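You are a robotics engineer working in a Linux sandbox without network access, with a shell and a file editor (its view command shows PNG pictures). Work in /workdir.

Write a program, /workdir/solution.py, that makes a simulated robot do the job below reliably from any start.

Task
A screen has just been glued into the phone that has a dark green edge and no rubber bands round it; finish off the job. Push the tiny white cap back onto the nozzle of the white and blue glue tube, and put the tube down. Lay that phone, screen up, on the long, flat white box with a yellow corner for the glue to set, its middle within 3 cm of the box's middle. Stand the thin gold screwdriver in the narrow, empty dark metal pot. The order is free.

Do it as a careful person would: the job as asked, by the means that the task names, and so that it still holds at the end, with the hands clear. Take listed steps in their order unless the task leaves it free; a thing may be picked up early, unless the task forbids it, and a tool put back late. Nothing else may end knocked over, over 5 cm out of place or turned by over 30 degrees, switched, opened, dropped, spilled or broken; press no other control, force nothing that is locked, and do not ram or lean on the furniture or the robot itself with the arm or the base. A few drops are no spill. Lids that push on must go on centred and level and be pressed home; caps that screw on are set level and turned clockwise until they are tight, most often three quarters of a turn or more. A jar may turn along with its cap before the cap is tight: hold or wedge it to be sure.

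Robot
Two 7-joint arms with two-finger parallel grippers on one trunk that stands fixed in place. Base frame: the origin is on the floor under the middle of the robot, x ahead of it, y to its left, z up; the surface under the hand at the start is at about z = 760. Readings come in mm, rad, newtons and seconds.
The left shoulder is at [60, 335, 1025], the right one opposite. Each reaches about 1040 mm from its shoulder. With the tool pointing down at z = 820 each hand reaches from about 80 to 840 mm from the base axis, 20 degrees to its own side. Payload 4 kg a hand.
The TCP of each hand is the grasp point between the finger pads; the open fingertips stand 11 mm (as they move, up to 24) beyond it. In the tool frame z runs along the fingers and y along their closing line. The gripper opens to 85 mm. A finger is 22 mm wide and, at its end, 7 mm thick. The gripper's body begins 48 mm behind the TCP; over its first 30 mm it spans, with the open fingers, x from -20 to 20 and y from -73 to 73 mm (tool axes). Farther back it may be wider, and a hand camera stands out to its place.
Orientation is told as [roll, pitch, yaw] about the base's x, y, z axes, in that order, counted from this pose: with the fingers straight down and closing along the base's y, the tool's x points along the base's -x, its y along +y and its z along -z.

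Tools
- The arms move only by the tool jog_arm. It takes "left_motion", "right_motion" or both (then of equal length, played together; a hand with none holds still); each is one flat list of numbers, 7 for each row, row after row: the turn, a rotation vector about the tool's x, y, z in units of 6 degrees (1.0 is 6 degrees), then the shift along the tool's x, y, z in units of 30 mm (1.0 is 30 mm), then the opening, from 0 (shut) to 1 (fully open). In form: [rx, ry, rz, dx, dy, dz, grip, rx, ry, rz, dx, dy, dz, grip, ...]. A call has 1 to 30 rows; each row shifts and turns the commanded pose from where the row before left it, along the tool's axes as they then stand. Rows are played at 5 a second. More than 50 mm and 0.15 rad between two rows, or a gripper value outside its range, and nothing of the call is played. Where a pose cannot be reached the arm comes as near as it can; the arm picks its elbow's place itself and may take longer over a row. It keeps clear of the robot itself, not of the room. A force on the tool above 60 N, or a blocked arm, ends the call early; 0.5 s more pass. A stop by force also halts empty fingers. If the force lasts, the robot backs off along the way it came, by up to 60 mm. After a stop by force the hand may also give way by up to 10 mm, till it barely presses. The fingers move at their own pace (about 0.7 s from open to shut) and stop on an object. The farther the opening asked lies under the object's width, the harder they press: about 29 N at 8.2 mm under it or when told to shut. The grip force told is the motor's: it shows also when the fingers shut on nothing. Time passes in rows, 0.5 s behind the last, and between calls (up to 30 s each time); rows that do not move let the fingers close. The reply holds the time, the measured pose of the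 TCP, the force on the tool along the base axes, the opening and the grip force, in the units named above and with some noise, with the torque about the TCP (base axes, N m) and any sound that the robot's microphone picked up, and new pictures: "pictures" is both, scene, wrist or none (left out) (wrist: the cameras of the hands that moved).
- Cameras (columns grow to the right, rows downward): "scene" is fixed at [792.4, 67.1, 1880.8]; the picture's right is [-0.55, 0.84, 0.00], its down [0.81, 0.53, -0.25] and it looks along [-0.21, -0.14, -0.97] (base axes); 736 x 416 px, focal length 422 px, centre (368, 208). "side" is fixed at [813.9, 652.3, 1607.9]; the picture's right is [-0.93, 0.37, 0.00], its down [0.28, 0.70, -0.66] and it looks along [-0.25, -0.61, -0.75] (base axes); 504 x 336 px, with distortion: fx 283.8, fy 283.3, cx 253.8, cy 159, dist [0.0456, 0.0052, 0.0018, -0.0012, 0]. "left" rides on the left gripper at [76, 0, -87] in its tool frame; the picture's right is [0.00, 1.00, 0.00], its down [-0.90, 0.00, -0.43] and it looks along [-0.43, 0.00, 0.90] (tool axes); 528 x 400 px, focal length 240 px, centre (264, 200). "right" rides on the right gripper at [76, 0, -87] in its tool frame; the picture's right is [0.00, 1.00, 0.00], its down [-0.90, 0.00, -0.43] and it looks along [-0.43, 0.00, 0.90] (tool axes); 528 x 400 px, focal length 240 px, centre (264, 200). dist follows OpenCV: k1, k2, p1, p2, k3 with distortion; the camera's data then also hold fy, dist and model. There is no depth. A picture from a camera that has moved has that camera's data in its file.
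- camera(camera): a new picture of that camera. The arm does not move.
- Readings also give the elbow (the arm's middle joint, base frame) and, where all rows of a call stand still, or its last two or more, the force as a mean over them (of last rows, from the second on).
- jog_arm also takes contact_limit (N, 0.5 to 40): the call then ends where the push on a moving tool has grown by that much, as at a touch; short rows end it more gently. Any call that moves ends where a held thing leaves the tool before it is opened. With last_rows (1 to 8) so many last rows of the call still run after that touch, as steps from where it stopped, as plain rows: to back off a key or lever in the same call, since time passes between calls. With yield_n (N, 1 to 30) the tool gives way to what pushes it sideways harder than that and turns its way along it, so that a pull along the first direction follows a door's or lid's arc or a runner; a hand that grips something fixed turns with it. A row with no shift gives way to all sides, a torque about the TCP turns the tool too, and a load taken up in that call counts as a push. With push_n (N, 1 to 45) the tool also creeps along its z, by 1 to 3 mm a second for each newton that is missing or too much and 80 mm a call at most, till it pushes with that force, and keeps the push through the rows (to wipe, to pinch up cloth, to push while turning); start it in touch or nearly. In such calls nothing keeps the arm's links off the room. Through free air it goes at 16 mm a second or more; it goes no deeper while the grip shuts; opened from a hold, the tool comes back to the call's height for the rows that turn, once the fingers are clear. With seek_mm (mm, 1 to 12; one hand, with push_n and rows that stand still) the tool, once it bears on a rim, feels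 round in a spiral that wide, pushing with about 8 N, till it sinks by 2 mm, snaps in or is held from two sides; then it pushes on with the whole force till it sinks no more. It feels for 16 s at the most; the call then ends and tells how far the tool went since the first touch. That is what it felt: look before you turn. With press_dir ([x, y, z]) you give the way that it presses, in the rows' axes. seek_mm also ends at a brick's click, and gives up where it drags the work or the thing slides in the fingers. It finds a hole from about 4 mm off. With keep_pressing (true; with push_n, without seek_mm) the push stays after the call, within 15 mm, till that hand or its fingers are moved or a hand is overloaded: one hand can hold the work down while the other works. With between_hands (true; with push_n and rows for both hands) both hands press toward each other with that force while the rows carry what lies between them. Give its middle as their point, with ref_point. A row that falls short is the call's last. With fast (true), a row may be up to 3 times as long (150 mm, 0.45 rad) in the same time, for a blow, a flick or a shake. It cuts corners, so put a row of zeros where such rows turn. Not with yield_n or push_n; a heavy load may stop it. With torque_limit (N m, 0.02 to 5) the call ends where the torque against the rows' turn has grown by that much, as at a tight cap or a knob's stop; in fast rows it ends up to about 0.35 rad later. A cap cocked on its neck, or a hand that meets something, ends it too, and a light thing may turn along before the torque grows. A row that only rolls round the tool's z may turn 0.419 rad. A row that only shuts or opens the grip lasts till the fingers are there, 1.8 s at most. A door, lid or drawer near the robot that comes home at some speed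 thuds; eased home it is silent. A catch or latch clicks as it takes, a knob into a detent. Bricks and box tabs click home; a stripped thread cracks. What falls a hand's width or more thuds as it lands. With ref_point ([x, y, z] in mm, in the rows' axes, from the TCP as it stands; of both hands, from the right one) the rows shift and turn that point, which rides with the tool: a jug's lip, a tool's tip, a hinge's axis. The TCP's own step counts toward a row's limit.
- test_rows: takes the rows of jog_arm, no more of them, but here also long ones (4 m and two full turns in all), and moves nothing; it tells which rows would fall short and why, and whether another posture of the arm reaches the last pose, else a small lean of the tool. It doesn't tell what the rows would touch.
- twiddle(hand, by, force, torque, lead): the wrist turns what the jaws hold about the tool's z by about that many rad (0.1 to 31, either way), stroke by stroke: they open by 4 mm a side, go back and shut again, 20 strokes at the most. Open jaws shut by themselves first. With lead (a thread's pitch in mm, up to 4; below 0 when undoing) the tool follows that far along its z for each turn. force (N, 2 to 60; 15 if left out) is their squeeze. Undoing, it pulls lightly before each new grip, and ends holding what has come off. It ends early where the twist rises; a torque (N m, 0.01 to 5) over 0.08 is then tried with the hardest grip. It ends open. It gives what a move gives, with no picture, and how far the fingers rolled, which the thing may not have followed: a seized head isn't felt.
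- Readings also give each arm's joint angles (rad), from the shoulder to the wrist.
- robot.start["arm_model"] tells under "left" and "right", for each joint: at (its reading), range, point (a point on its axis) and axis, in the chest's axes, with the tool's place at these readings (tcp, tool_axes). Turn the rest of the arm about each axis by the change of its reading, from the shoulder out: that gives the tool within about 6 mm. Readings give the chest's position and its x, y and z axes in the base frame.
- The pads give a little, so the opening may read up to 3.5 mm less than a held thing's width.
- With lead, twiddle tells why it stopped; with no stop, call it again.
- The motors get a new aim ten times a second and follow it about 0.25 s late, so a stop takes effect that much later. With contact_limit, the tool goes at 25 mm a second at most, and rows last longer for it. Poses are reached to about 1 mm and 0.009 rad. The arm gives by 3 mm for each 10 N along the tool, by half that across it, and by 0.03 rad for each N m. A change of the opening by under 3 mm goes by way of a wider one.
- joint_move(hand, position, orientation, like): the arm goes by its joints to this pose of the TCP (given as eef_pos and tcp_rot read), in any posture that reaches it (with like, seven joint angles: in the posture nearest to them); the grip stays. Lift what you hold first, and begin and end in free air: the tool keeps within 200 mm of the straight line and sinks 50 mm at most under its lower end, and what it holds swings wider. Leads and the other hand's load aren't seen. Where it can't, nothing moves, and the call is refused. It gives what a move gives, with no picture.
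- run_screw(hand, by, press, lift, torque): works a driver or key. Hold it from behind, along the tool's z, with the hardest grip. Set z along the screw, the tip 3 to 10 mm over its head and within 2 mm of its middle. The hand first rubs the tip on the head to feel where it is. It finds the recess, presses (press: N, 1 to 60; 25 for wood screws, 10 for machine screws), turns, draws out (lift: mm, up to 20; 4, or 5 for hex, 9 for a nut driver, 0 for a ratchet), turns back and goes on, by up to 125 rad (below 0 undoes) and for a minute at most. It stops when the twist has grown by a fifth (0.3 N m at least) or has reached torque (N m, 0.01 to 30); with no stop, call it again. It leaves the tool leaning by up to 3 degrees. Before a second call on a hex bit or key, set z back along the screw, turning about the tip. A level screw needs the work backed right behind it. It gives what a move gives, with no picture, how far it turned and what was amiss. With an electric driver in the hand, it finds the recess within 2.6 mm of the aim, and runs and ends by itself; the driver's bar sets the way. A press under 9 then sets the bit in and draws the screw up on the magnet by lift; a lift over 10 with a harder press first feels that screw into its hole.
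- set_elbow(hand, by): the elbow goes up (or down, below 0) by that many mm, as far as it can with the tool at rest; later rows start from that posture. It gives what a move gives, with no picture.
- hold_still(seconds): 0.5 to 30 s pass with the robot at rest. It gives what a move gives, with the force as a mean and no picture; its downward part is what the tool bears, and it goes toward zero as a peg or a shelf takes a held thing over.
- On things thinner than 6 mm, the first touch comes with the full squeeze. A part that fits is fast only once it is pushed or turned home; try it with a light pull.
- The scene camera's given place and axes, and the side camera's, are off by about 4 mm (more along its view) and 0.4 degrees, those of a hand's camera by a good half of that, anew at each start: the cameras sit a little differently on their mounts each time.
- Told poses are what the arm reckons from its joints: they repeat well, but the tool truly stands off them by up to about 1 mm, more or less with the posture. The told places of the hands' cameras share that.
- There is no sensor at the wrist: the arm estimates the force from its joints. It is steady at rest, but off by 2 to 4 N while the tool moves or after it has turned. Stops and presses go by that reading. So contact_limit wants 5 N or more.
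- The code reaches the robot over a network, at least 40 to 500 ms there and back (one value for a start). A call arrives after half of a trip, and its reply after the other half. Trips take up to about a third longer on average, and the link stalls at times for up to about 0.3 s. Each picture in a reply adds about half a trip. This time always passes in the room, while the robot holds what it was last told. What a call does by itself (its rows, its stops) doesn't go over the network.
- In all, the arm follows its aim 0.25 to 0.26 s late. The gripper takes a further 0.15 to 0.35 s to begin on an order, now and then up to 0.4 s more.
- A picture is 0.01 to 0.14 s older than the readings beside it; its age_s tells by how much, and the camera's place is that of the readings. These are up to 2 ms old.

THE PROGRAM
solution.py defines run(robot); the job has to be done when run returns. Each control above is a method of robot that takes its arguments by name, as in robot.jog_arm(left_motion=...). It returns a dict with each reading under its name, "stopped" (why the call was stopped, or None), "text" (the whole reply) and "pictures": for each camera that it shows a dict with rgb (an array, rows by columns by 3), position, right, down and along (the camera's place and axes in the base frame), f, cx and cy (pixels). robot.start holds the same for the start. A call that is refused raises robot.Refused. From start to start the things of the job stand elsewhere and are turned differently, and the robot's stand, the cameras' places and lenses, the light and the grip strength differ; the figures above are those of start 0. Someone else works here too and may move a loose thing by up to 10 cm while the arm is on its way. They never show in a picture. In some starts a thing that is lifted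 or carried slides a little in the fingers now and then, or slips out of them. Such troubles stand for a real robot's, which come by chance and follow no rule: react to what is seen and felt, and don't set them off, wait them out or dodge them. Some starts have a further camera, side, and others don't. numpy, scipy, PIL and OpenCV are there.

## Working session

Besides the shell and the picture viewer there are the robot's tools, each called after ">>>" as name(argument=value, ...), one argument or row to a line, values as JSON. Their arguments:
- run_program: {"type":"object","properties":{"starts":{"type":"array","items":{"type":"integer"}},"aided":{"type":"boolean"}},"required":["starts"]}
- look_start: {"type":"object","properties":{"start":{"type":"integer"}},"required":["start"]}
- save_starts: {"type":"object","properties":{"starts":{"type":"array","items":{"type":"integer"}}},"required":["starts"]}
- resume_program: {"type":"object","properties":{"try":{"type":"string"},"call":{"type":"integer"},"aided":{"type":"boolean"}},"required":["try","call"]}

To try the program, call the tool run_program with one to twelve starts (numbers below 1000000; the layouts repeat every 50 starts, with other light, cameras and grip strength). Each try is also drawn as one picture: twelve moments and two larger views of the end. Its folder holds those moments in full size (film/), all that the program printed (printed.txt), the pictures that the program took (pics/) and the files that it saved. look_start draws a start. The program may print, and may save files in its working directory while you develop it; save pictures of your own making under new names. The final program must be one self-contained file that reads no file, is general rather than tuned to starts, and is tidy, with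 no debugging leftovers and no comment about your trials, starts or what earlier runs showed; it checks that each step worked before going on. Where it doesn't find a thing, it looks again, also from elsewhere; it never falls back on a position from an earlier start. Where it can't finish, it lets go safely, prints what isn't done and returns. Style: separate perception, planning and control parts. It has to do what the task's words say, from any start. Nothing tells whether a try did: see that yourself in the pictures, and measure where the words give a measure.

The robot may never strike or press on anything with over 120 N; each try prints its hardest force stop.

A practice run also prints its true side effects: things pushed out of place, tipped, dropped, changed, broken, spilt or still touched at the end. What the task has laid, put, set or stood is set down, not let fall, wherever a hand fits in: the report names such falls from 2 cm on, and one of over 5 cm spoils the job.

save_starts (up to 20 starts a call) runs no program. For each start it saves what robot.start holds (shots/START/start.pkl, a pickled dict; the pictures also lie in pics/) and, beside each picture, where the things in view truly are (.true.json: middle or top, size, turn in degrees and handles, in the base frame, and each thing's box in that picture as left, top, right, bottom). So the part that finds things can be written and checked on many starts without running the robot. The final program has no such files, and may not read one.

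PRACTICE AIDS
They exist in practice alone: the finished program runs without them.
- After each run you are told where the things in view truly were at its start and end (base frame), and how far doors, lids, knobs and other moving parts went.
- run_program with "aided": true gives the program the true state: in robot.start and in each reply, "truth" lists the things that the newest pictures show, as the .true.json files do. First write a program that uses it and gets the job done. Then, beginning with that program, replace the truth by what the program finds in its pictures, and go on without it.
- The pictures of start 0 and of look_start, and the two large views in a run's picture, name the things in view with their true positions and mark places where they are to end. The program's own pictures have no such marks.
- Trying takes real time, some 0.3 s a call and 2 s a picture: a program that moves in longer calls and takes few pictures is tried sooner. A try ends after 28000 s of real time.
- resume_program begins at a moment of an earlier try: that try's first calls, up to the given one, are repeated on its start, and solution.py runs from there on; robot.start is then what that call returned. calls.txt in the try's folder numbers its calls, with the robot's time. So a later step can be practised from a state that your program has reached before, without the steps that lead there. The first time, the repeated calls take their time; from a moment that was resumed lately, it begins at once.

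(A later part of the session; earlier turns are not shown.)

```bash
cd /workdir; cat src/10_view.py src/11_shapes.py
```

```text
# ======================================================================================================
# Perception
# ======================================================================================================

def ramp(values, low, high):
    return np.clip((values - low) / (high - low), 0, 1)


def colour_cues(image):
    """How much each pixel looks like each kind of surface, from 0 to 1, judged against the bench's wood."""
    red, green, blue = np.moveaxis(image, 2, 0)
    # Where the red channel is at its limit, pale yellow is overexposed wood.
    burnt = ramp(red, 242, 252) * ramp(blue / (green + 1), 0.35, 0.45)
    red = red + burnt * np.maximum(2 * green - blue - red, 0)
    warmth, saturation = (red - green) / (red + 12), (red - blue) / (red + 12)
    hue = (green - blue) / np.maximum(red - blue, 10)
    orange = (warmth > 0.18) & (warmth < 0.55) & (saturation > 0.4) & (red > 70)
    wood_level, wood_hue = (np.percentile(red[orange], 65), np.median(hue[orange])) if orange.any() else (200, 0.48)
    brightness = image.max(2) / wood_level
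    dark = 1 - ramp(brightness, 0.3, 0.5)
    cool = 1 - ramp(warmth, 0.08, 0.2)
    gold = ramp(hue - wood_hue, 0.05, 0.17) * ramp(saturation, 0.25, 0.45) * ramp(brightness, 0.2, 0.4)
    wood = (1 - dark) * (1 - cool) * (1 - gold)
    # Thin metal shows by how its colour differs from that of the wood right around it.
    ground = cv2.blur(image * wood[..., None], (41, 41)) / (cv2.blur(wood, (41, 41))[..., None] + 1e-3)
    redder, greener, bluer = np.moveaxis(np.log((image + 15) / (ground + 15)), 2, 0)
    steel = ramp(bluer - greener, 0.06, 0.22)
    return {"dark": dark, "dim": 1 - ramp(brightness, 0.42, 0.62), "wood": wood, "gold": gold,
            "pale": np.maximum(cool, steel) * ramp(brightness, 0.35, 0.6),
            "metal": ramp(greener - redder, 0.02, 0.08), "brass": ramp(greener - bluer, 0.04, 0.18), "steel": steel}


class View:
    """A picture with its camera. A hand's own fingers are masked in the pictures of its camera."""

    def __init__(self, picture, tool=None, gap=None, mount_error=np.zeros(3)):
        self.tool, self.gap = tool, gap
        self.position = np.array(picture["position"]) + (0 if tool is None else tool[:3, :3] @ mount_error)
        self.axes = np.array([picture[name] for name in ("right", "down", "along")])
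        self.focal = np.array([picture["f"], picture.get("fy", picture["f"])])
        self.centre = np.array([picture["cx"], picture["cy"]]) - 0.5
        self.distortion = picture.get("dist")
        self.image = cv2.GaussianBlur(np.asarray(picture["rgb"], np.float32), (0, 0), 0.6)
        self.cues = colour_cues(self.image)
        self.open = np.ones(self.image.shape[:2], np.float32)
        if tool is not None:
            for part in hand_parts(gap)[:7]:
                cv2.fillConvexPoly(self.open, self.silhouette(apply(tool, part)), 0)

    def silhouette(self, part):
        return np.int32(cv2.convexHull(self.project(part)).round())

    def without(self, things, rims=()):
        """The same view with these things masked, and with the rims of some others."""
        view = copy.copy(self)
        view.open = self.open.copy()
        for thing, filled_in in [(thing, True) for thing in things] + [(thing, False) for thing in rims]:
            for part in shape_of(thing):
                if ((part - self.position) @ self.axes[2]).min() > 5:
                    cv2.polylines(view.open, [self.silhouette(part)], True, 0, 4 if filled_in else 5)
                    if filled_in:
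                        cv2.fillConvexPoly(view.open, self.silhouette(part), 0)
        return view

    def project(self, points):
        """The pixels of points, one row for each."""
        local = (np.reshape(points, (-1, 3)) - self.position) @ self.axes.T
        x, y = (local[:, :2] / np.maximum(local[:, 2:], 1)).T
        if self.distortion is not None:
            k1, k2, p1, p2, k3 = self.distortion
            r2 = np.minimum(x * x + y * y, 2)
            radial = 1 + r2 * (k1 + r2 * (k2 + r2 * k3))
            x, y = (x * radial + 2 * p1 * x * y + p2 * (r2 + 2 * x * x),
                    y * radial + 2 * p2 * x * y + p1 * (r2 + 2 * y * y))
        return np.float32(np.clip(np.column_stack([x, y]) * self.focal + self.centre, -1e4, 1e4))

    def outline(self, parts, hidden_by=()):
        """Points on the outline of convex parts as seen from here, with their outward normals in the picture."""
        hulls = []
        for part in (*parts, *hidden_by):
            pixels = self.project(part)
            order = cv2.convexHull(pixels, returnPoints=False)[:, 0]
            hulls.append((np.reshape(part, (-1, 3))[order], pixels[order]))
        points, normals = [], []
        for k, (corners, pixels) in enumerate(hulls[:len(parts)]):
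            steps = np.roll(pixels, -1, 0) - pixels
            lengths = np.linalg.norm(steps, axis=1) + 1e-6
            stations = np.arange(0.5, lengths.sum(), max(1.5, lengths.sum() / 120))
            side = np.searchsorted(np.cumsum(lengths), stations).clip(0, len(steps) - 1)
            share = 1 - (np.cumsum(lengths)[side] - stations) / lengths[side]
            found = corners[side] + (np.roll(corners, -1, 0) - corners)[side] * share[:, None]
            free = np.array([all(cv2.pointPolygonTest(other, pixel.tolist(), True) < -1
                                 for j, (_, other) in enumerate(hulls) if j != k) for pixel in self.project(found)], bool)
            points.append(found[free])
            normals.append((steps[:, ::-1] * [1, -1] / lengths[:, None])[side][free])
        return np.vstack(points), np.vstack(normals)

    def edge_strength(self, pixels, normals, offsets):
        """How much it looks like the edge of a thing at each offset along each normal, from 0 to 1."""
        def along(image, shift):
            return sample(image, pixels[:, None] + normals[:, None] * (offsets + shift)[:, None])

        inner, outer = along(self.image, -1), along(self.image, 1)
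        contrast = np.linalg.norm(outer - inner, axis=2) / (np.linalg.norm(outer + inner, axis=2) / 2 + 60)
        wood, dark = (along(self.cues[cue], 2) - along(self.cues[cue], -2) for cue in ("wood", "dark"))
        return contrast / (contrast + 0.3) * (0.4 + 0.6 * np.maximum(wood, -dark).clip(0))


def sample(image, pixels, outside=cv2.BORDER_REPLICATE):
    return cv2.remap(image, np.float32(pixels), None, cv2.INTER_LINEAR, borderMode=outside)


def fit_outline(parts, pose, views, twists, stiffness=0.01, hidden_by=()):
    """The pose at which the outline of the parts lies best on edges in the views, and how well it does, from 0 to 1.

    Each twist is a way in which the pose may be off, as far as it may: a shift and a turn about the pose's origin.
    """
    twists, total, quality = np.array(twists, float), np.zeros(len(twists)), 0.0
    grid = np.array(list(itertools.product(np.linspace(-1, 1, 11 if len(twists) < 4 else 7), repeat=len(twists))))
    for scale in (1.0, 0.5, 0.25, 0.1):
        scores, count = np.zeros(len(grid)), 10
        for view in views:
            points, normals = view.outline([apply(pose, part) for part in parts], hidden_by)
            pixels = view.project(points)
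            if len(points):
                around = pixels[:, None] + normals[:, None] * np.array([[-2], [2]])
                keep = sample(view.open, around, cv2.BORDER_CONSTANT).min(1) > 0.9
                points, normals, pixels = points[keep], normals[keep], pixels[keep]
            if not len(points):
                continue
            motions = [twist[:3] + np.cross(twist[3:], points - pose[:3, 3]) for twist in twists * scale]
            rates = np.array([((view.project(points + motion / 10) - pixels) * normals).sum(1) * 10 for motion in motions])
            reach = int(np.abs(rates).sum(0).max() * 4) + 12
            strength = view.edge_strength(pixels, normals, np.arange(-reach, reach + 1) / 4)
            strength = ndimage.gaussian_filter1d(strength, 1 + np.abs(rates).mean() / 2, axis=1)
            scores += strength[np.arange(len(points)), np.rint(grid @ rates * 4).astype(int) + reach].sum(1)
            count += len(points)
        best = np.argmax(scores / count - stiffness * ((total + grid * scale) ** 2).sum(1))
        step, quality = grid[best] * scale @ twists, scores[best] / count
        total += grid[best] * scale
        pose = frame(pose[:3, 3] + step[:3], Rotation.from_rotvec(step[3:]).as_matrix() @ pose[:3, :3])
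    return pose, quality


def twists(shifts=(), turns=()):
    return [[*shift, 0, 0, 0] for shift in shifts] + [[0, 0, 0, *axis] for axis in turns]


def mount_error(shots):
    """How far a hand's camera sits from its told place, in the tool frame, as shown by where its open fingers appear.

    Each shot is a picture with the pose of the tool.
    """
    views = [View({**picture, "position": apply(np.linalg.inv(tool), picture["position"]),
                   **{name: picture[name] @ tool[:3, :3] for name in ("right", "down", "along")}})
             for picture, tool in shots]
    pad = np.array([(x * width, y, z) for width, z in ((9.4, 10.3), (11.3, -27.2)) for x in (-1, 1) for y in (42.5, 50.3)])
    pose, _ = fit_outline([pad, pad * [1, -1, 1]], np.eye(4), views, twists(8 * np.eye(3)),
                          hidden_by=hand_parts(FULL_GAP)[2:6])
    return -pose[:3, 3]


def lathe(*stations):
    """A convex part, from its cross-sections along x: (x, radius) or (x, half width, half height)."""
    angles = np.linspace(0, 2 * np.pi, 20, endpoint=False)
    return np.array([(x, radii[0] * np.cos(a), radii[-1] * np.sin(a)) for x, *radii in stations for a in angles])


def slab(size, rounding):
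    """A flat convex part with rounded corners."""
    angles = (np.arange(24) + 0.5) * np.pi / 12
    around = np.column_stack([np.cos(angles), np.sin(angles)])
    rim = np.sign(around) * (np.array(size[:2]) / 2 - rounding) + around * rounding
    return np.array([(*corner, z * size[2] / 2) for corner in rim for z in (-1, 1)])


SHAPES = {
    "tube": [lathe((-51, 21.8, 0.8), (36, 14.5, 12), (42, 5)), lathe((42, 4.5), (51, 4.5)), lathe((51, 0.7), (63, 0.7))],
    "cap": [lathe((9, 5.5), (2, 5), (-7.6, 2.1))],
    "driver": [lathe((-50, 2), (-48, 3.6), (12, 3.6), (20, 2)), lathe((20, 1.3), (50, 1.3))],
    "phone": [slab((*SIZES["phone"][:2], 2), 9)],
    "box": [slab(SIZES["box"], 0.5)],
    "pot": [lathe((-35, 16), (35, 16))[:, ::-1]],
}
# How far the outline of each thing is slid along and across it, and turned, when it is fitted to pictures.
LEEWAYS = {"tube": (8, 8, 0.13), "cap": (4, 4, 0.45), "driver": (2, 5, 0.08),
           "phone": (12, 12, 0.12), "box": (12, 12, 0.1), "pot": (5, 5, 0)}


def shape_of(thing):
    return [apply(thing.pose, part) for part in SHAPES[thing.name]] if thing.name in SHAPES else [thing.corners()]


def area(xs, ys):
    return np.array(list(itertools.product(xs, ys)), float)


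def filled(length, width):
    return area(*(np.linspace(-extent / 2, extent / 2, 2 + extent // 3) for extent in (length, width)))


def around(*corners):
    """Points along the polygon with these corners and their mirror images across the x axis."""
    loop = np.array([*corners, *[(x, -y) for x, y in corners[::-1]], corners[0]], float)
    return np.vstack([np.linspace(a, b, 2 + int(np.linalg.norm(b - a) / 3)) for a, b in zip(loop, loop[1:])])


def rings(*radii):
    return np.array([radius * heading(angle)[:2] for radius in radii for angle in np.arange(16) * np.pi / 8])


TUBE_BODY = np.array([(x, share * (16 - x / 16)) for x in range(-47, 37, 4) for share in (-0.9, -0.45, 0, 0.45, 0.9)])
# What tells each thing: (cue, whether it is there, at which height, at which points seen from above).
# Half of the first mark has to be in sight.
MARKS = {
    "box": [("wood", False, 18, filled(180, 87)), ("pale", True, 18, around((-91, 43), (91, 43))),
            ("wood", True, 9, around((-107, 60), (107, 60)))],
    "phone": [("wood", False, 8, filled(150, 66)), ("dark", True, 8, around((-73, 32), (73, 32))),
              ("dark", False, 4, around((-87, 45), (87, 45)))],
    "tube": [("pale", True, 11, TUBE_BODY), ("pale", False, 8, around((-57, 28), (36, 22), (52, 10)))],
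    "pot": [("dim", True, 3, rings(5, 11)), ("dim", True, 35, rings(5, 11)), ("wood", False, 70, rings(7, 13)),
            ("dark", False, 0, rings(25))],
    "driver": [("brass", True, 4, area(range(-46, 16), (-3, 3))), ("brass", False, 4, area(range(24, 50), (-3, 3))),
               ("metal", True, 4, area(range(-48, 49), [0])), ("metal", False, 4, around((-57, 8), (57, 8))),
               ("steel", True, 4, area(range(23, 48), [0])),
               ("steel", False, 4, around((-57, 4), (18, 4), (22, 7), (57, 7)))],
    "cap": [("pale", True, 5, rings(0.5, 2.5)), ("pale", False, 4, rings(14))],
}
```

```bash
cd /workdir; cat src/12_eyes.py
```

```text
class Chart:
    """The colour cues of several views, laid onto level planes over a part of the bench. Rows run along x."""

    STEP = 2.0

    def __init__(self, views, low, high, near_edge=None):
        self.views, self.layers = views, {}
        self.places = np.stack(np.meshgrid(*[np.arange(a, b, self.STEP) for a, b in zip(low, high)], indexing="ij"), -1)
        self.inset = np.full(self.places.shape[:2], np.inf)
        if near_edge:
            self.inset = Bench.DEPTH / 2 - np.abs(self.places[..., 0] - near_edge - Bench.DEPTH / 2)
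        self.on_wood = self.inset > 2

    def readings(self, cue, height):
        """What each view shows of a cue, and how much that counts: 1 for the nearest, 0 beyond the wood."""
        points = np.dstack([self.places, np.full(self.on_wood.shape, BENCH_Z + height)])
        values, nearness, seen = [], [], []
        for view in self.views:
            pixels = view.project(points).reshape(self.places.shape)
            values.append(sample(view.cues[cue], pixels))
            nearness.append(np.linalg.norm(points - view.position, axis=2) ** -3)
            seen.append(sample(view.open, pixels, cv2.BORDER_CONSTANT) * self.on_wood)
        return np.array(values), nearness / np.max(nearness, 0) * seen

    def layer(self, cue, height):
        """The mean of a cue over the views, weighted by how well it is known, and that weight."""
        if (cue, height) not in self.layers:
            values, weights = self.readings(cue, height)
            total = np.maximum(weights.sum(0), 0.9)
            self.layers[cue, height] = np.float32([(values * weights).sum(0), weights.sum(0)] / total)
        return self.layers[cue, height]

    def match(self, name, yaw, base):
        """How well a thing's marks agree with the views at each place, from 0 to 1."""
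        shares, least_seen = [], 0.9 if name == "cap" else 0.55
        for cue, present, height, points in MARKS[name]:
            cells = np.rint(points @ turn(Z, yaw)[:2, :2].T / self.STEP).astype(int)
            half = np.abs(cells).max(0)
            kernel = np.zeros(2 * half + 1, np.float32)
            np.add.at(kernel, tuple((cells + half).T), 1 / len(cells))
            value, known = self.layer(cue, base + height)
            agreeing, seen = (cv2.filter2D(image, -1, kernel, borderType=cv2.BORDER_CONSTANT)
                              for image in (value if present else known - value, known))
            shares.append((agreeing + 0.02) / (seen + 0.04) if shares else agreeing / np.maximum(seen, least_seen))
        return np.prod(np.maximum(shares, 0), 0) ** (2 / len(shares))

    def candidates(self, name, yaws, bases, bias):
        """The places, apart from each other, where a thing's marks agree best, as (place, yaw, agreement)."""
        scores = np.max([[self.match(name, yaw, base) for yaw in yaws] for base in bases], 0)
        best = (scores.max(0) + bias) * (self.on_wood & (self.inset > (14 if name == "pot" else 6)))
        while True:
            row, column = np.unravel_index(best.argmax(), best.shape)
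            yield self.places[row, column], yaws[scores[:, row, column].argmax()], best[row, column]
            best[np.linalg.norm(self.places - self.places[row, column], axis=2) < SIZES[name][0] / 4 + 12] = 0

    def patches(self, spread):
        """The patches where the wood is covered in all views, as glare does not do, each with its box.

        A spread over 1 bridges small gaps.
        """
        wood, weights = self.readings("wood", 5)
        counted = weights > 0.2
        covered = ((ndimage.minimum_filter(wood, (1, spread, spread)) < 0.5) | ~counted).all(0) & counted.any(0)
        labels, count = ndimage.label(covered & ndimage.binary_erosion(self.on_wood, iterations=4))
        for label in range(1, count + 1):
            centre, extents, angle = cv2.minAreaRect(np.float32(self.places[labels == label]))
            height = 12 if min(extents) < 50 else 30
            yield labels == label, Thing("clutter", frame([*centre, BENCH_Z + height / 2], turn(Z, np.radians(angle))),
                                         (extents[0] + 5, extents[1] + 5, height))

    def larger_than(self, size):
        """The places that are covered by something clearly larger than this."""
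        cells = [cells for cells, box in self.patches(3) if max(box.size) > size[0] + 27 or min(box.size[:2]) > size[1] + 24]
        return ndimage.binary_dilation(np.any([*cells, np.zeros_like(self.on_wood)], 0))


def settled(thing, support, margin):
    """A thing that rests on the bench, raised and tilted as far as it overlaps a support that is grown by a margin."""
    points = filled(*((2, 2) if thing.name == "cap" else thing.size[:2])) @ turn(Z, thing.yaw)[:2, :2].T
    over = support.distance(np.insert(points + thing.centre[:2], 2, support.centre[2], 1)) < margin
    if not over.any():
        return thing
    heights = over * (support.corners()[:, 2].max() - BENCH_Z)
    rise, *slope = optimize.linprog([1, 0, 0], -np.insert(points, 0, 1, 1), -heights, bounds=(None, None)).x
    tilt = axes_from([-slope[0], -slope[1], 1], X)
    return thing.at(frame(thing.centre + Z * rise, tilt @ thing.pose[:3, :3]))


def refined(thing, views):
    """The thing, slid and turned a little so that its outline fits the views, and how well it then does."""
    along, across, swing = LEEWAYS[thing.name]
    ahead = heading(thing.yaw)
    ways = twists([ahead * along, np.cross(Z, ahead) * across], [Z * swing] if swing and not thing.upright else [])
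    pose, quality = fit_outline(SHAPES[thing.name], thing.pose, views, ways)
    return thing.at(pose), quality


def resting_fits(flat, support, views):
    """Yields the refined thing as it would lie on the bench, and as it would lie on or against a support."""
    fit = refined(flat, views)
    if not (support and settled(fit[0], support, -2.5).raised):
        yield fit
    if support and (raised := settled(flat, support, 5)).raised:
        for margin in (2, 0.5):
            raised = refined(raised, views)[0]
            raised = settled(flat.resting(raised.centre, raised.yaw), support, margin)
        yield refined(raised, views)


def postures(name, place, yaw):
    """The ways in which a thing may rest on the bench where its marks were found."""
    if name == "cap":
        return [Thing.standing(name, place)] + [Thing.lying(name, place, k * np.pi / 4) for k in range(8)]
    reversed_too = [Thing.lying(name, place - 10 * heading(yaw)[:2], yaw + np.pi)] if name == "tube" else []
    return [Thing.lying(name, place, yaw)] + reversed_too


def cue_at(views, cue, points):
    """The mean of a cue over those of the points that are in sight, in which nearer views count for more."""
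    total, seen = 0.0, 1e-12
    for view in views:
        pixels = view.project(points)[None]
        weights = sample(view.open, pixels, cv2.BORDER_CONSTANT) / np.linalg.norm(points - view.position, axis=1) ** 3
        total, seen = total + (weights * sample(view.cues[cue], pixels)).sum(), seen + weights.sum()
    return total / seen


def cap_is_on(tube, views, expected):
    """Whether the nozzle ends in something pale that is wider than its needle."""
    def pale(aside):
        return cue_at(views, "pale", apply(tube.pose, np.insert(area(range(55, 62), (-aside, aside)), 2, 0, 1)))

    NOTE("on", tube, pale(3.5), pale(11))
    return pale(3.5) - pale(11) > (0.36 if expected else 0.46)


def driver_is_in(pot, views):
    """Whether a handle, as warm in colour as gold or wood, leans out of the pot in some direction."""
    foot = pot.centre - Z * pot.size[2] / 2
    handles = [foot + Z * POT_FLOOR + np.outer(range(76, 98), unit(Z + heading(yaw) * slope)) - heading(yaw) * back
               for yaw in np.radians(range(0, 360, 15)) for slope, back in ((0.05, 0), (0.15, 0), (0.25, 6), (0.33, 12))]
    NOTE("in", pot, max(cue_at(views, "gold", handle) + cue_at(views, "wood", handle) for handle in handles), 0)
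    return max(cue_at(views, "gold", handle) + cue_at(views, "wood", handle) for handle in handles) > 0.4


class Eyes:
    """Finds the things in pictures and keeps the Bench up to date with what a survey shows."""

    # The yaws, in degrees, at which each thing is looked for.
    YAWS = {"box": range(0, 180, 5), "phone": range(0, 180, 5), "tube": range(0, 360, 8), "pot": [0],
            "driver": range(0, 360, 4), "cap": [0]}
    # The least agreement of its marks, and the least quality of its outline, at which a thing counts as seen.
    LEAST = {"box": (0.45, 0.2), "phone": (0.45, 0.2), "tube": (0.45, 0.2), "pot": (0.45, 0.15),
             "driver": (0.48, 0.1), "cap": (0.65, 0.17)}
    # What each thing may have come to lie on.
    SUPPORTS = {"phone": "box", "tube": "phone", "driver": "phone", "cap": "phone"}

    def __init__(self, bench):
        self.bench = bench
        self.mount_errors = {}
        self.misses = []

    def view(self, side, picture, tool, gap=FULL_GAP):
        return View(picture, tool, gap, self.mount_errors[side])

    def find_near_edge(self, views):
        chart = Chart(views, (350, -300), (1100, 300))
        wood, known = chart.layer("wood", 0)
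        profile = (2 * wood - known).sum(1) / np.maximum(known.sum(1), 50)
        band = np.ones(15)
        template = np.concatenate([-band, band, np.full(int(Bench.DEPTH / 2) - 2 * len(band), 0.2), band, -band])
        self.bench.near_edge = chart.places[np.correlate(profile, template).argmax() + len(band), 0, 0] - 1

    def search(self, name, chart, support):
        """The thing where it fits best, or None. The place where it was last seen has the benefit of a doubt."""
        best, most, before = None, 0.0, self.bench.things.get(name)
        bases = [0, support.size[2]] if support and name == "phone" else [0]
        aside = -np.interp(np.abs(chart.places[..., 1]), [350, 550, 620], [0, 0.12, 0.6])
        candidates = chart.candidates(name, np.radians(self.YAWS[name]), bases, aside)
        for place, yaw, agreement in itertools.islice(candidates, 6 if name == "cap" else 3):
            for flat in postures(name, place, yaw) if agreement > self.LEAST[name][0] else ():
                for thing, quality in resting_fits(flat, support, chart.views):
                    NOTE(name, thing, agreement, quality)
                    familiar = before and np.linalg.norm(place - before.centre[:2]) < 12
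                    score = agreement ** 3 * quality * (0.6 if self.was_missed(thing) else 1.5 if familiar else 1)
                    if quality > self.LEAST[name][1] and score > most:
                        best, most = thing, score
        return best

    def survey(self, shots):
        """Finds everything anew. The shots of each side are pictures, with the poses of the wide open hand."""
        for side in shots.keys() - self.mount_errors.keys():
            self.mount_errors[side] = mount_error(shots[side])
        views = [self.view(side, *shot) for side in shots for shot in shots[side]]
        self.find_near_edge(views)
        bench, things = self.bench, {}

        def chart_of_the_rest(support=None):
            known = [thing for thing in things.values() if thing is not support]
            if bench.capped and "tube" in things:
                known.append(Thing("cap", cap_seat(things["tube"].pose), SIZES["cap"]))
            return Chart([view.without(known, [support] if support else []) for view in views],
                         (bench.near_edge - 50, -670), (bench.near_edge + Bench.DEPTH + 50, 670), bench.near_edge)

        for name in self.YAWS:
            if {"cap": bench.capped, "driver": bench.potted}.get(name):
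                continue
            support = things.get(self.SUPPORTS.get(name))
            chart = chart_of_the_rest(support)
            if name in ("driver", "cap"):
                chart.on_wood &= ~chart_of_the_rest().larger_than(SIZES[name])
            if thing := self.search(name, chart, support):
                things[name] = thing
                if name == "tube":
                    bench.capped = cap_is_on(thing, views, bench.capped)
        bench.things = things
        bench.clutter = [box for _, box in chart_of_the_rest().patches(1) if max(box.size) > 28 and min(box.size) > 10]

    def was_missed(self, thing):
        """Whether a close look has once failed to find the thing at this place."""
        return any(miss.name == thing.name and np.linalg.norm(miss.centre - thing.centre) < 15 for miss in self.misses)

    def find_again(self, thing, view):
        """The thing as it now lies if a close look shows it about where it was, else None."""
        reach, middle = thing.size[0] / 2, thing.centre[:2]
        chart = Chart([view], middle - 2 * reach - 20, middle + 2 * reach + 20, self.bench.near_edge)
        away = np.linalg.norm(chart.places - middle, axis=2)
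        base = thing.centre[2] - thing.resting(middle, 0).centre[2]
        place, _, agreement = next(chart.candidates(thing.name, thing.yaw + np.radians([0, -4, 4]), [base],
                                                    np.where(away < reach, -0.002 * away, -1)))
        if np.linalg.norm(place - middle) > 12 or agreement < self.LEAST[thing.name][0]:
            NOTE(thing.name, thing, agreement, 0, np.linalg.norm(place - middle))
            self.misses.append(thing)
            return None
        guesses = {1.15: [thing, thing.at(shifted(thing.pose, [*place - middle, 0]))]}
        if thing.name == "cap":
            guesses[1.0] = [other.at(shifted(other.pose, Z * base)) for other in postures("cap", place, 0)]
        fits = [(quality * trust, found) for trust in guesses
                for found, quality in (refined(guess, [view]) for guess in guesses[trust])]
        quality, found = max(fits, key=lambda fit: fit[0])
        NOTE(thing.name, found, agreement, quality, np.linalg.norm(place - middle), fits)
        return found

    def is_still_there(self, thing, view):
        """Whether the pot or the box, of which little is in sight, shows where it was.

        A survey that has found it there again after such a doubt has the last word.
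        """
        cue, _, height, points = MARKS[thing.name][1]
        points = np.insert(points, 2, height - thing.size[2] / 2, 1)
        if thing.name == "pot":
            points = np.vstack([points + Z * up for up in (0, 12, 24, 32)])
        NOTE(thing.name, thing, cue_at([view], cue, apply(thing.pose, points)), refined(thing, [view])[1], 0)
        if cue_at([view], cue, apply(thing.pose, points)) > 0.55 or self.was_missed(thing):
            return True
        self.misses.append(thing)
        return False


def find_held(thing, view):
    """A held thing as it now sits in the fingers, which keep it centred while it may slide and turn between them."""
    x, y, z = view.tool[:3, :3].T
    pivot = frame(apply(view.tool, [0, 0, 15]), thing.pose[:3, :3])
    offset = np.linalg.inv(pivot) @ thing.pose
    ways = twists([5 * x, 5 * z, 2 * y], [0.08 * y] + ([0.08 * z] if thing.name == "tube" else []))
    pose, quality = fit_outline([apply(offset, part) for part in SHAPES[thing.name]], pivot, [view], ways)
    NOTE(thing.name, thing, quality)
    return thing.at(shifted(pose, y * (y @ (pivot - pose)[:3, 3])) @ offset) if quality > 0.11 else thing
```

```bash
cd /workdir; cat src/18_bench.py src/20_kin.py src/30_control.py
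```

```text
@dataclass
class Bench:
    """What is known of the bench: the x of its near edge, the job's things and other things."""
    near_edge: float = 0.0
    things: dict = field(default_factory=dict)
    clutter: list = field(default_factory=list)
    capped: bool = False
    potted: bool = False
    DEPTH = 272.0

    def __getitem__(self, name):
        if name not in self.things:
            raise Trouble(f"the {name} was not found")
        return self.things[name]

    @property
    def missing(self):
        stowed = {"cap": self.capped, "driver": self.potted}
        return [name for name in SIZES if name not in self.things and not stowed.get(name)]

    def distance(self, points, ignore=()):
        others = [thing for name, thing in self.things.items() if name not in ignore] + self.clutter
        if self.potted and "pot" in self.things:
            others.append(Thing("handle", shifted(self["pot"].pose, Z * 53), (48, 48, 36)))
        return min([np.inf] + [thing.distance(points).min() for thing in others])

    def has_room(self, thing, space, margin=28.0):
        """Whether a thing would lie this far from all others and, with a margin, that far within the bench."""
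        points = thing.points()
        depth = points[:, 0] - self.near_edge
        inside = depth.min() > 22 and (not margin or depth.max() < self.DEPTH - margin)
        return inside and self.distance(points, [thing.name]) > space


# ======================================================================================================
# Planning
# ======================================================================================================

class Kinematics:
    """Forward and inverse kinematics of one arm, for many poses at once."""

    REST = np.array([0.0, 0.8, 0.0, 1.1, 0.0, 1.2, 0.0])
    LEAST_BEND = 0.33

    def __init__(self, model, chest):
        self.at = np.array(model["at"])
        self.limits = np.array(model["range"])
        self.limits[3, 0] = self.LEAST_BEND - 0.1
        self.points = apply(chest, model["point"])
        self.axes = unit(np.array(model["axis"]) @ chest[:3, :3].T)
        tool_axes = np.array(model["tool_axes"])
        self.tool = chest @ frame(model["tcp"], axes_from(tool_axes[2], tool_axes[0]))
        self.shoulder = self.points[1]

    def forward(self, joints):
        """Tool poses, and the points and axes of the joints, for rows of joint angles."""
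        moved = np.tile(np.eye(4), (len(joints), 1, 1))
        points, axes = [], []
        for point, axis, angles in zip(self.points, self.axes, (joints - self.at).T):
            points.append(moved[:, :3, :3] @ point + moved[:, :3, 3])
            axes.append(moved[:, :3, :3] @ axis)
            step = np.tile(np.eye(4), (len(joints), 1, 1))
            step[:, :3, :3] = Rotation.from_rotvec(np.outer(angles, axis)).as_matrix()
            step[:, :3, 3] = point - step[:, :3, :3] @ point
            moved = moved @ step
        return moved @ self.tool, np.stack(points, 1), np.stack(axes, 1)

    def solve(self, targets):
        """Joint angles with the elbow up, and how far they stay from their limits (below 0: out of reach)."""
        targets = np.asarray(targets).reshape(-1, 4, 4)
        joints = np.tile(self.REST, (len(targets), 1))
        for _ in range(30):
            tool, points, axes = self.forward(joints)
            error = np.hstack([(targets[:, :3, 3] - tool[:, :3, 3]) / 300,
                               turn_vector(targets[:, :3, :3] @ tool[:, :3, :3].transpose(0, 2, 1))])
            jacobian = np.concatenate([np.cross(axes, tool[:, None, :3, 3] - points) / 300, axes], 2)
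            normal = jacobian @ jacobian.transpose(0, 2, 1) + np.diag([1e-4, 1e-4, 1, 1e-4, 1e-4, 1e-4, 1e-4])
            pull = (jacobian @ error[:, :, None])[:, :, 0]
            pull[:, 2] -= joints[:, 2]
            step = np.linalg.solve(normal, pull[:, :, None])[:, :, 0]
            step /= np.maximum(1, np.abs(step[:, :6]).max(1, keepdims=True) / 0.4)
            joints += step
            joints[:, :6] = np.clip(joints[:, :6], *self.limits[:6].T)
            joints[:, 6] = wrap(joints[:, 6])
        margin = np.minimum(joints - self.limits[:, 0], self.limits[:, 1] - joints).min(1) - 0.1
        margin[np.linalg.norm(error, axis=1) > 0.004] = -1
        return joints, margin

    def yaw_between(self, start, end):
        """The turn about the vertical that the tool makes when the joints go straight from start to end."""
        tool = self.forward(np.linspace(start, end, 25))[0][:, :3, :3]
        return turn_vector(tool[1:] @ tool[:-1].transpose(0, 2, 1))[:, 2].sum()


def straight_path(start, end, yaw_hint=0.0):
    """Poses along a straight line, turning about the vertical in the sense that is nearest to the hint."""
    _, _, qz, qw = Rotation.from_matrix(end[:3, :3] @ start[:3, :3].T).as_quat()
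    yaw = yaw_hint + wrap(2 * np.arctan2(qz, qw) - yaw_hint)
    lean = turn_vector(turn(Z, -yaw) @ end[:3, :3] @ start[:3, :3].T)
    way = end[:3, 3] - start[:3, 3]
    count = 1 + int(max(np.linalg.norm(way) / 30, np.hypot(yaw, np.linalg.norm(lean)) / 0.13))
    return [frame(start[:3, 3] + way * s, turn(Z, yaw * s) @ Rotation.from_rotvec(lean * s).as_matrix() @ start[:3, :3])
            for s in np.linspace(0, 1, count + 1)]


def timed(path, step):
    """The path as runs of up to 30 rows, each of which speeds up and slows down gently."""
    gaps = np.array([pose_gap(a, b) for a, b in zip(path, path[1:])])
    progress = np.concatenate([[0], np.cumsum(np.maximum(gaps[:, 0] / step, gaps[:, 1] / 0.13) + 1e-6)])
    turning = Slerp(progress, Rotation.from_matrix(np.array(path)[:, :3, :3]))
    bounds = np.linspace(0, progress[-1], 2 + int(progress[-1] / 25))
    runs = []
    for first, last in zip(bounds, bounds[1:]):
        count = int(np.ceil(last - first + min(3, 2 * np.sqrt(last - first))))
        speeds = np.minimum(np.minimum(np.arange(count), np.arange(count)[::-1]) + 1, 4)
        stations = np.minimum(first + (last - first) * np.cumsum([*speeds, 0]) / speeds.sum(), last)
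        places = np.column_stack([np.interp(stations, progress, row) for row in np.array(path)[:, :3, 3].T])
        runs.append([frame(*pose) for pose in zip(places, turning(stations).as_matrix())])
    return runs


# ======================================================================================================
# Control
# ======================================================================================================

class Hand:
    """One arm with its gripper. It keeps track of the commanded pose, from which the robot counts its rows."""

    def __init__(self, rig, side):
        self.rig, self.side = rig, side
        self.aim = self.pose
        self.opening = FULL_GAP
        self.load = None

    def reading(self, name):
        return self.rig.readings[f"{self.side}_{name}"]

    @property
    def pose(self):
        rotation = Rotation.from_euler("xyz", self.reading("tcp_rot")).as_matrix() @ TOOL_DOWN
        return frame(self.reading("eef_pos"), rotation)

    @property
    def gap(self):
        return self.reading("finger_gap")

    @property
    def joints(self):
        return np.array(self.reading("joint angles"))

    @property
    def held(self):
        """The thing in the fingers, in the base frame."""
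        return self.load.at(self.pose @ self.load.pose)

    @held.setter
    def held(self, thing):
        self.load = thing.at(np.linalg.inv(self.pose) @ thing.pose)

    @property
    def grasp(self):
        return Grasp(self.side, self.pose, self.held, 0.0)

    def is_at(self, pose, within):
        distance, angle = pose_gap(self.pose, pose)
        return distance < within and angle < within / 100

    def play(self, poses, **options):
        """Plays one run of rows. Returns whether it went on to its end."""
        rows = []
        for before, after in zip([self.aim] + poses, poses):
            step = np.linalg.inv(before) @ after
            rows += [*turn_vector(step[:3, :3]) / np.radians(6), *step[:3, 3] / 30, self.opening / FULL_GAP]
        reply = self.rig.call("jog_arm", pictures="none", **{f"{self.side}_motion": np.array(rows).tolist()}, **options)
        if not reply["stopped"] and not self.is_at(poses[-1], 2.5):
            self.rig.call("hold_still", seconds=0.5)
        ended = not reply["stopped"] and ("contact_limit" in options or self.is_at(poses[-1], 8))
        self.aim = poses[-1] if ended else self.pose
        self.rig.check_loads()
        return ended

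    def follow(self, path, step=40.0):
        """Follows a path through free air, where any standing error shows how the commanded pose really lies."""
        if not all(self.play(run) for run in timed([self.aim] + path, step)):
            return False
        self.aim = between(self.aim, self.pose, 0.3 if self.is_at(self.aim, 1.5) else 0.8)
        return True

    def move(self, target, step=25.0):
        for _ in range(2):
            if not self.follow([target], step):
                raise Trouble(f"the {self.side} arm was held up")
            if self.is_at(target, 1.5):
                return

    def feel(self, target, limit=8.0):
        """Moves slowly until the target is reached or something is touched. Returns whether it touched."""
        return not all(self.play(run, contact_limit=limit) for run in timed([self.aim, target], 8.0))

    def set_opening(self, gap):
        self.opening = gap
        self.play([self.aim] * 3)

    def release(self):
        opening, self.load = GRIPS[self.load.name].opening, None
        self.set_opening(opening)

    def change_posture(self, target):
        """Goes to a pose by the joints, ending with the elbow up. Returns whether there was a way."""
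        angles = Rotation.from_matrix(target[:3, :3] @ TOOL_DOWN).as_euler("xyz")
        joints = self.rig.kinematics[self.side].solve(target)[0][0]
        try:
            self.rig.call("joint_move", hand=self.side, position=target[:3, 3].tolist(),
                          orientation=angles.tolist(), like=joints.tolist())
        except self.rig.robot.Refused:
            return False
        self.aim = self.pose
        self.rig.check_loads()
        return True


class Rig:
    """The link to the robot, with its latest readings."""

    def __init__(self, robot):
        self.robot, self.readings, self.sounds = robot, dict(robot.start), []
        chest = frame(robot.start["chest position"], np.array(robot.start["chest axes"]).T)
        self.kinematics = {side: Kinematics(robot.start["arm_model"][side], chest) for side in SIDES}
        self.hands = {side: Hand(self, side) for side in SIDES}

    def call(self, control, **arguments):
        reply = getattr(self.robot, control)(**arguments)
        self.readings.update(reply)
        self.sounds += re.findall(r"\w+", str(reply.get("heard", "")))
        if reply.get("stopped"):
            for hand in self.hands.values():
                hand.aim = hand.pose
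        return reply

    def check_loads(self):
        for hand in self.hands.values():
            if hand.load and hand.gap < GRIPS[hand.load.name].least:
                thing, hand.load = hand.held, None
                raise Slip(thing)

    def picture(self, camera):
        return self.call("camera", camera=camera)["pictures"][camera]
```

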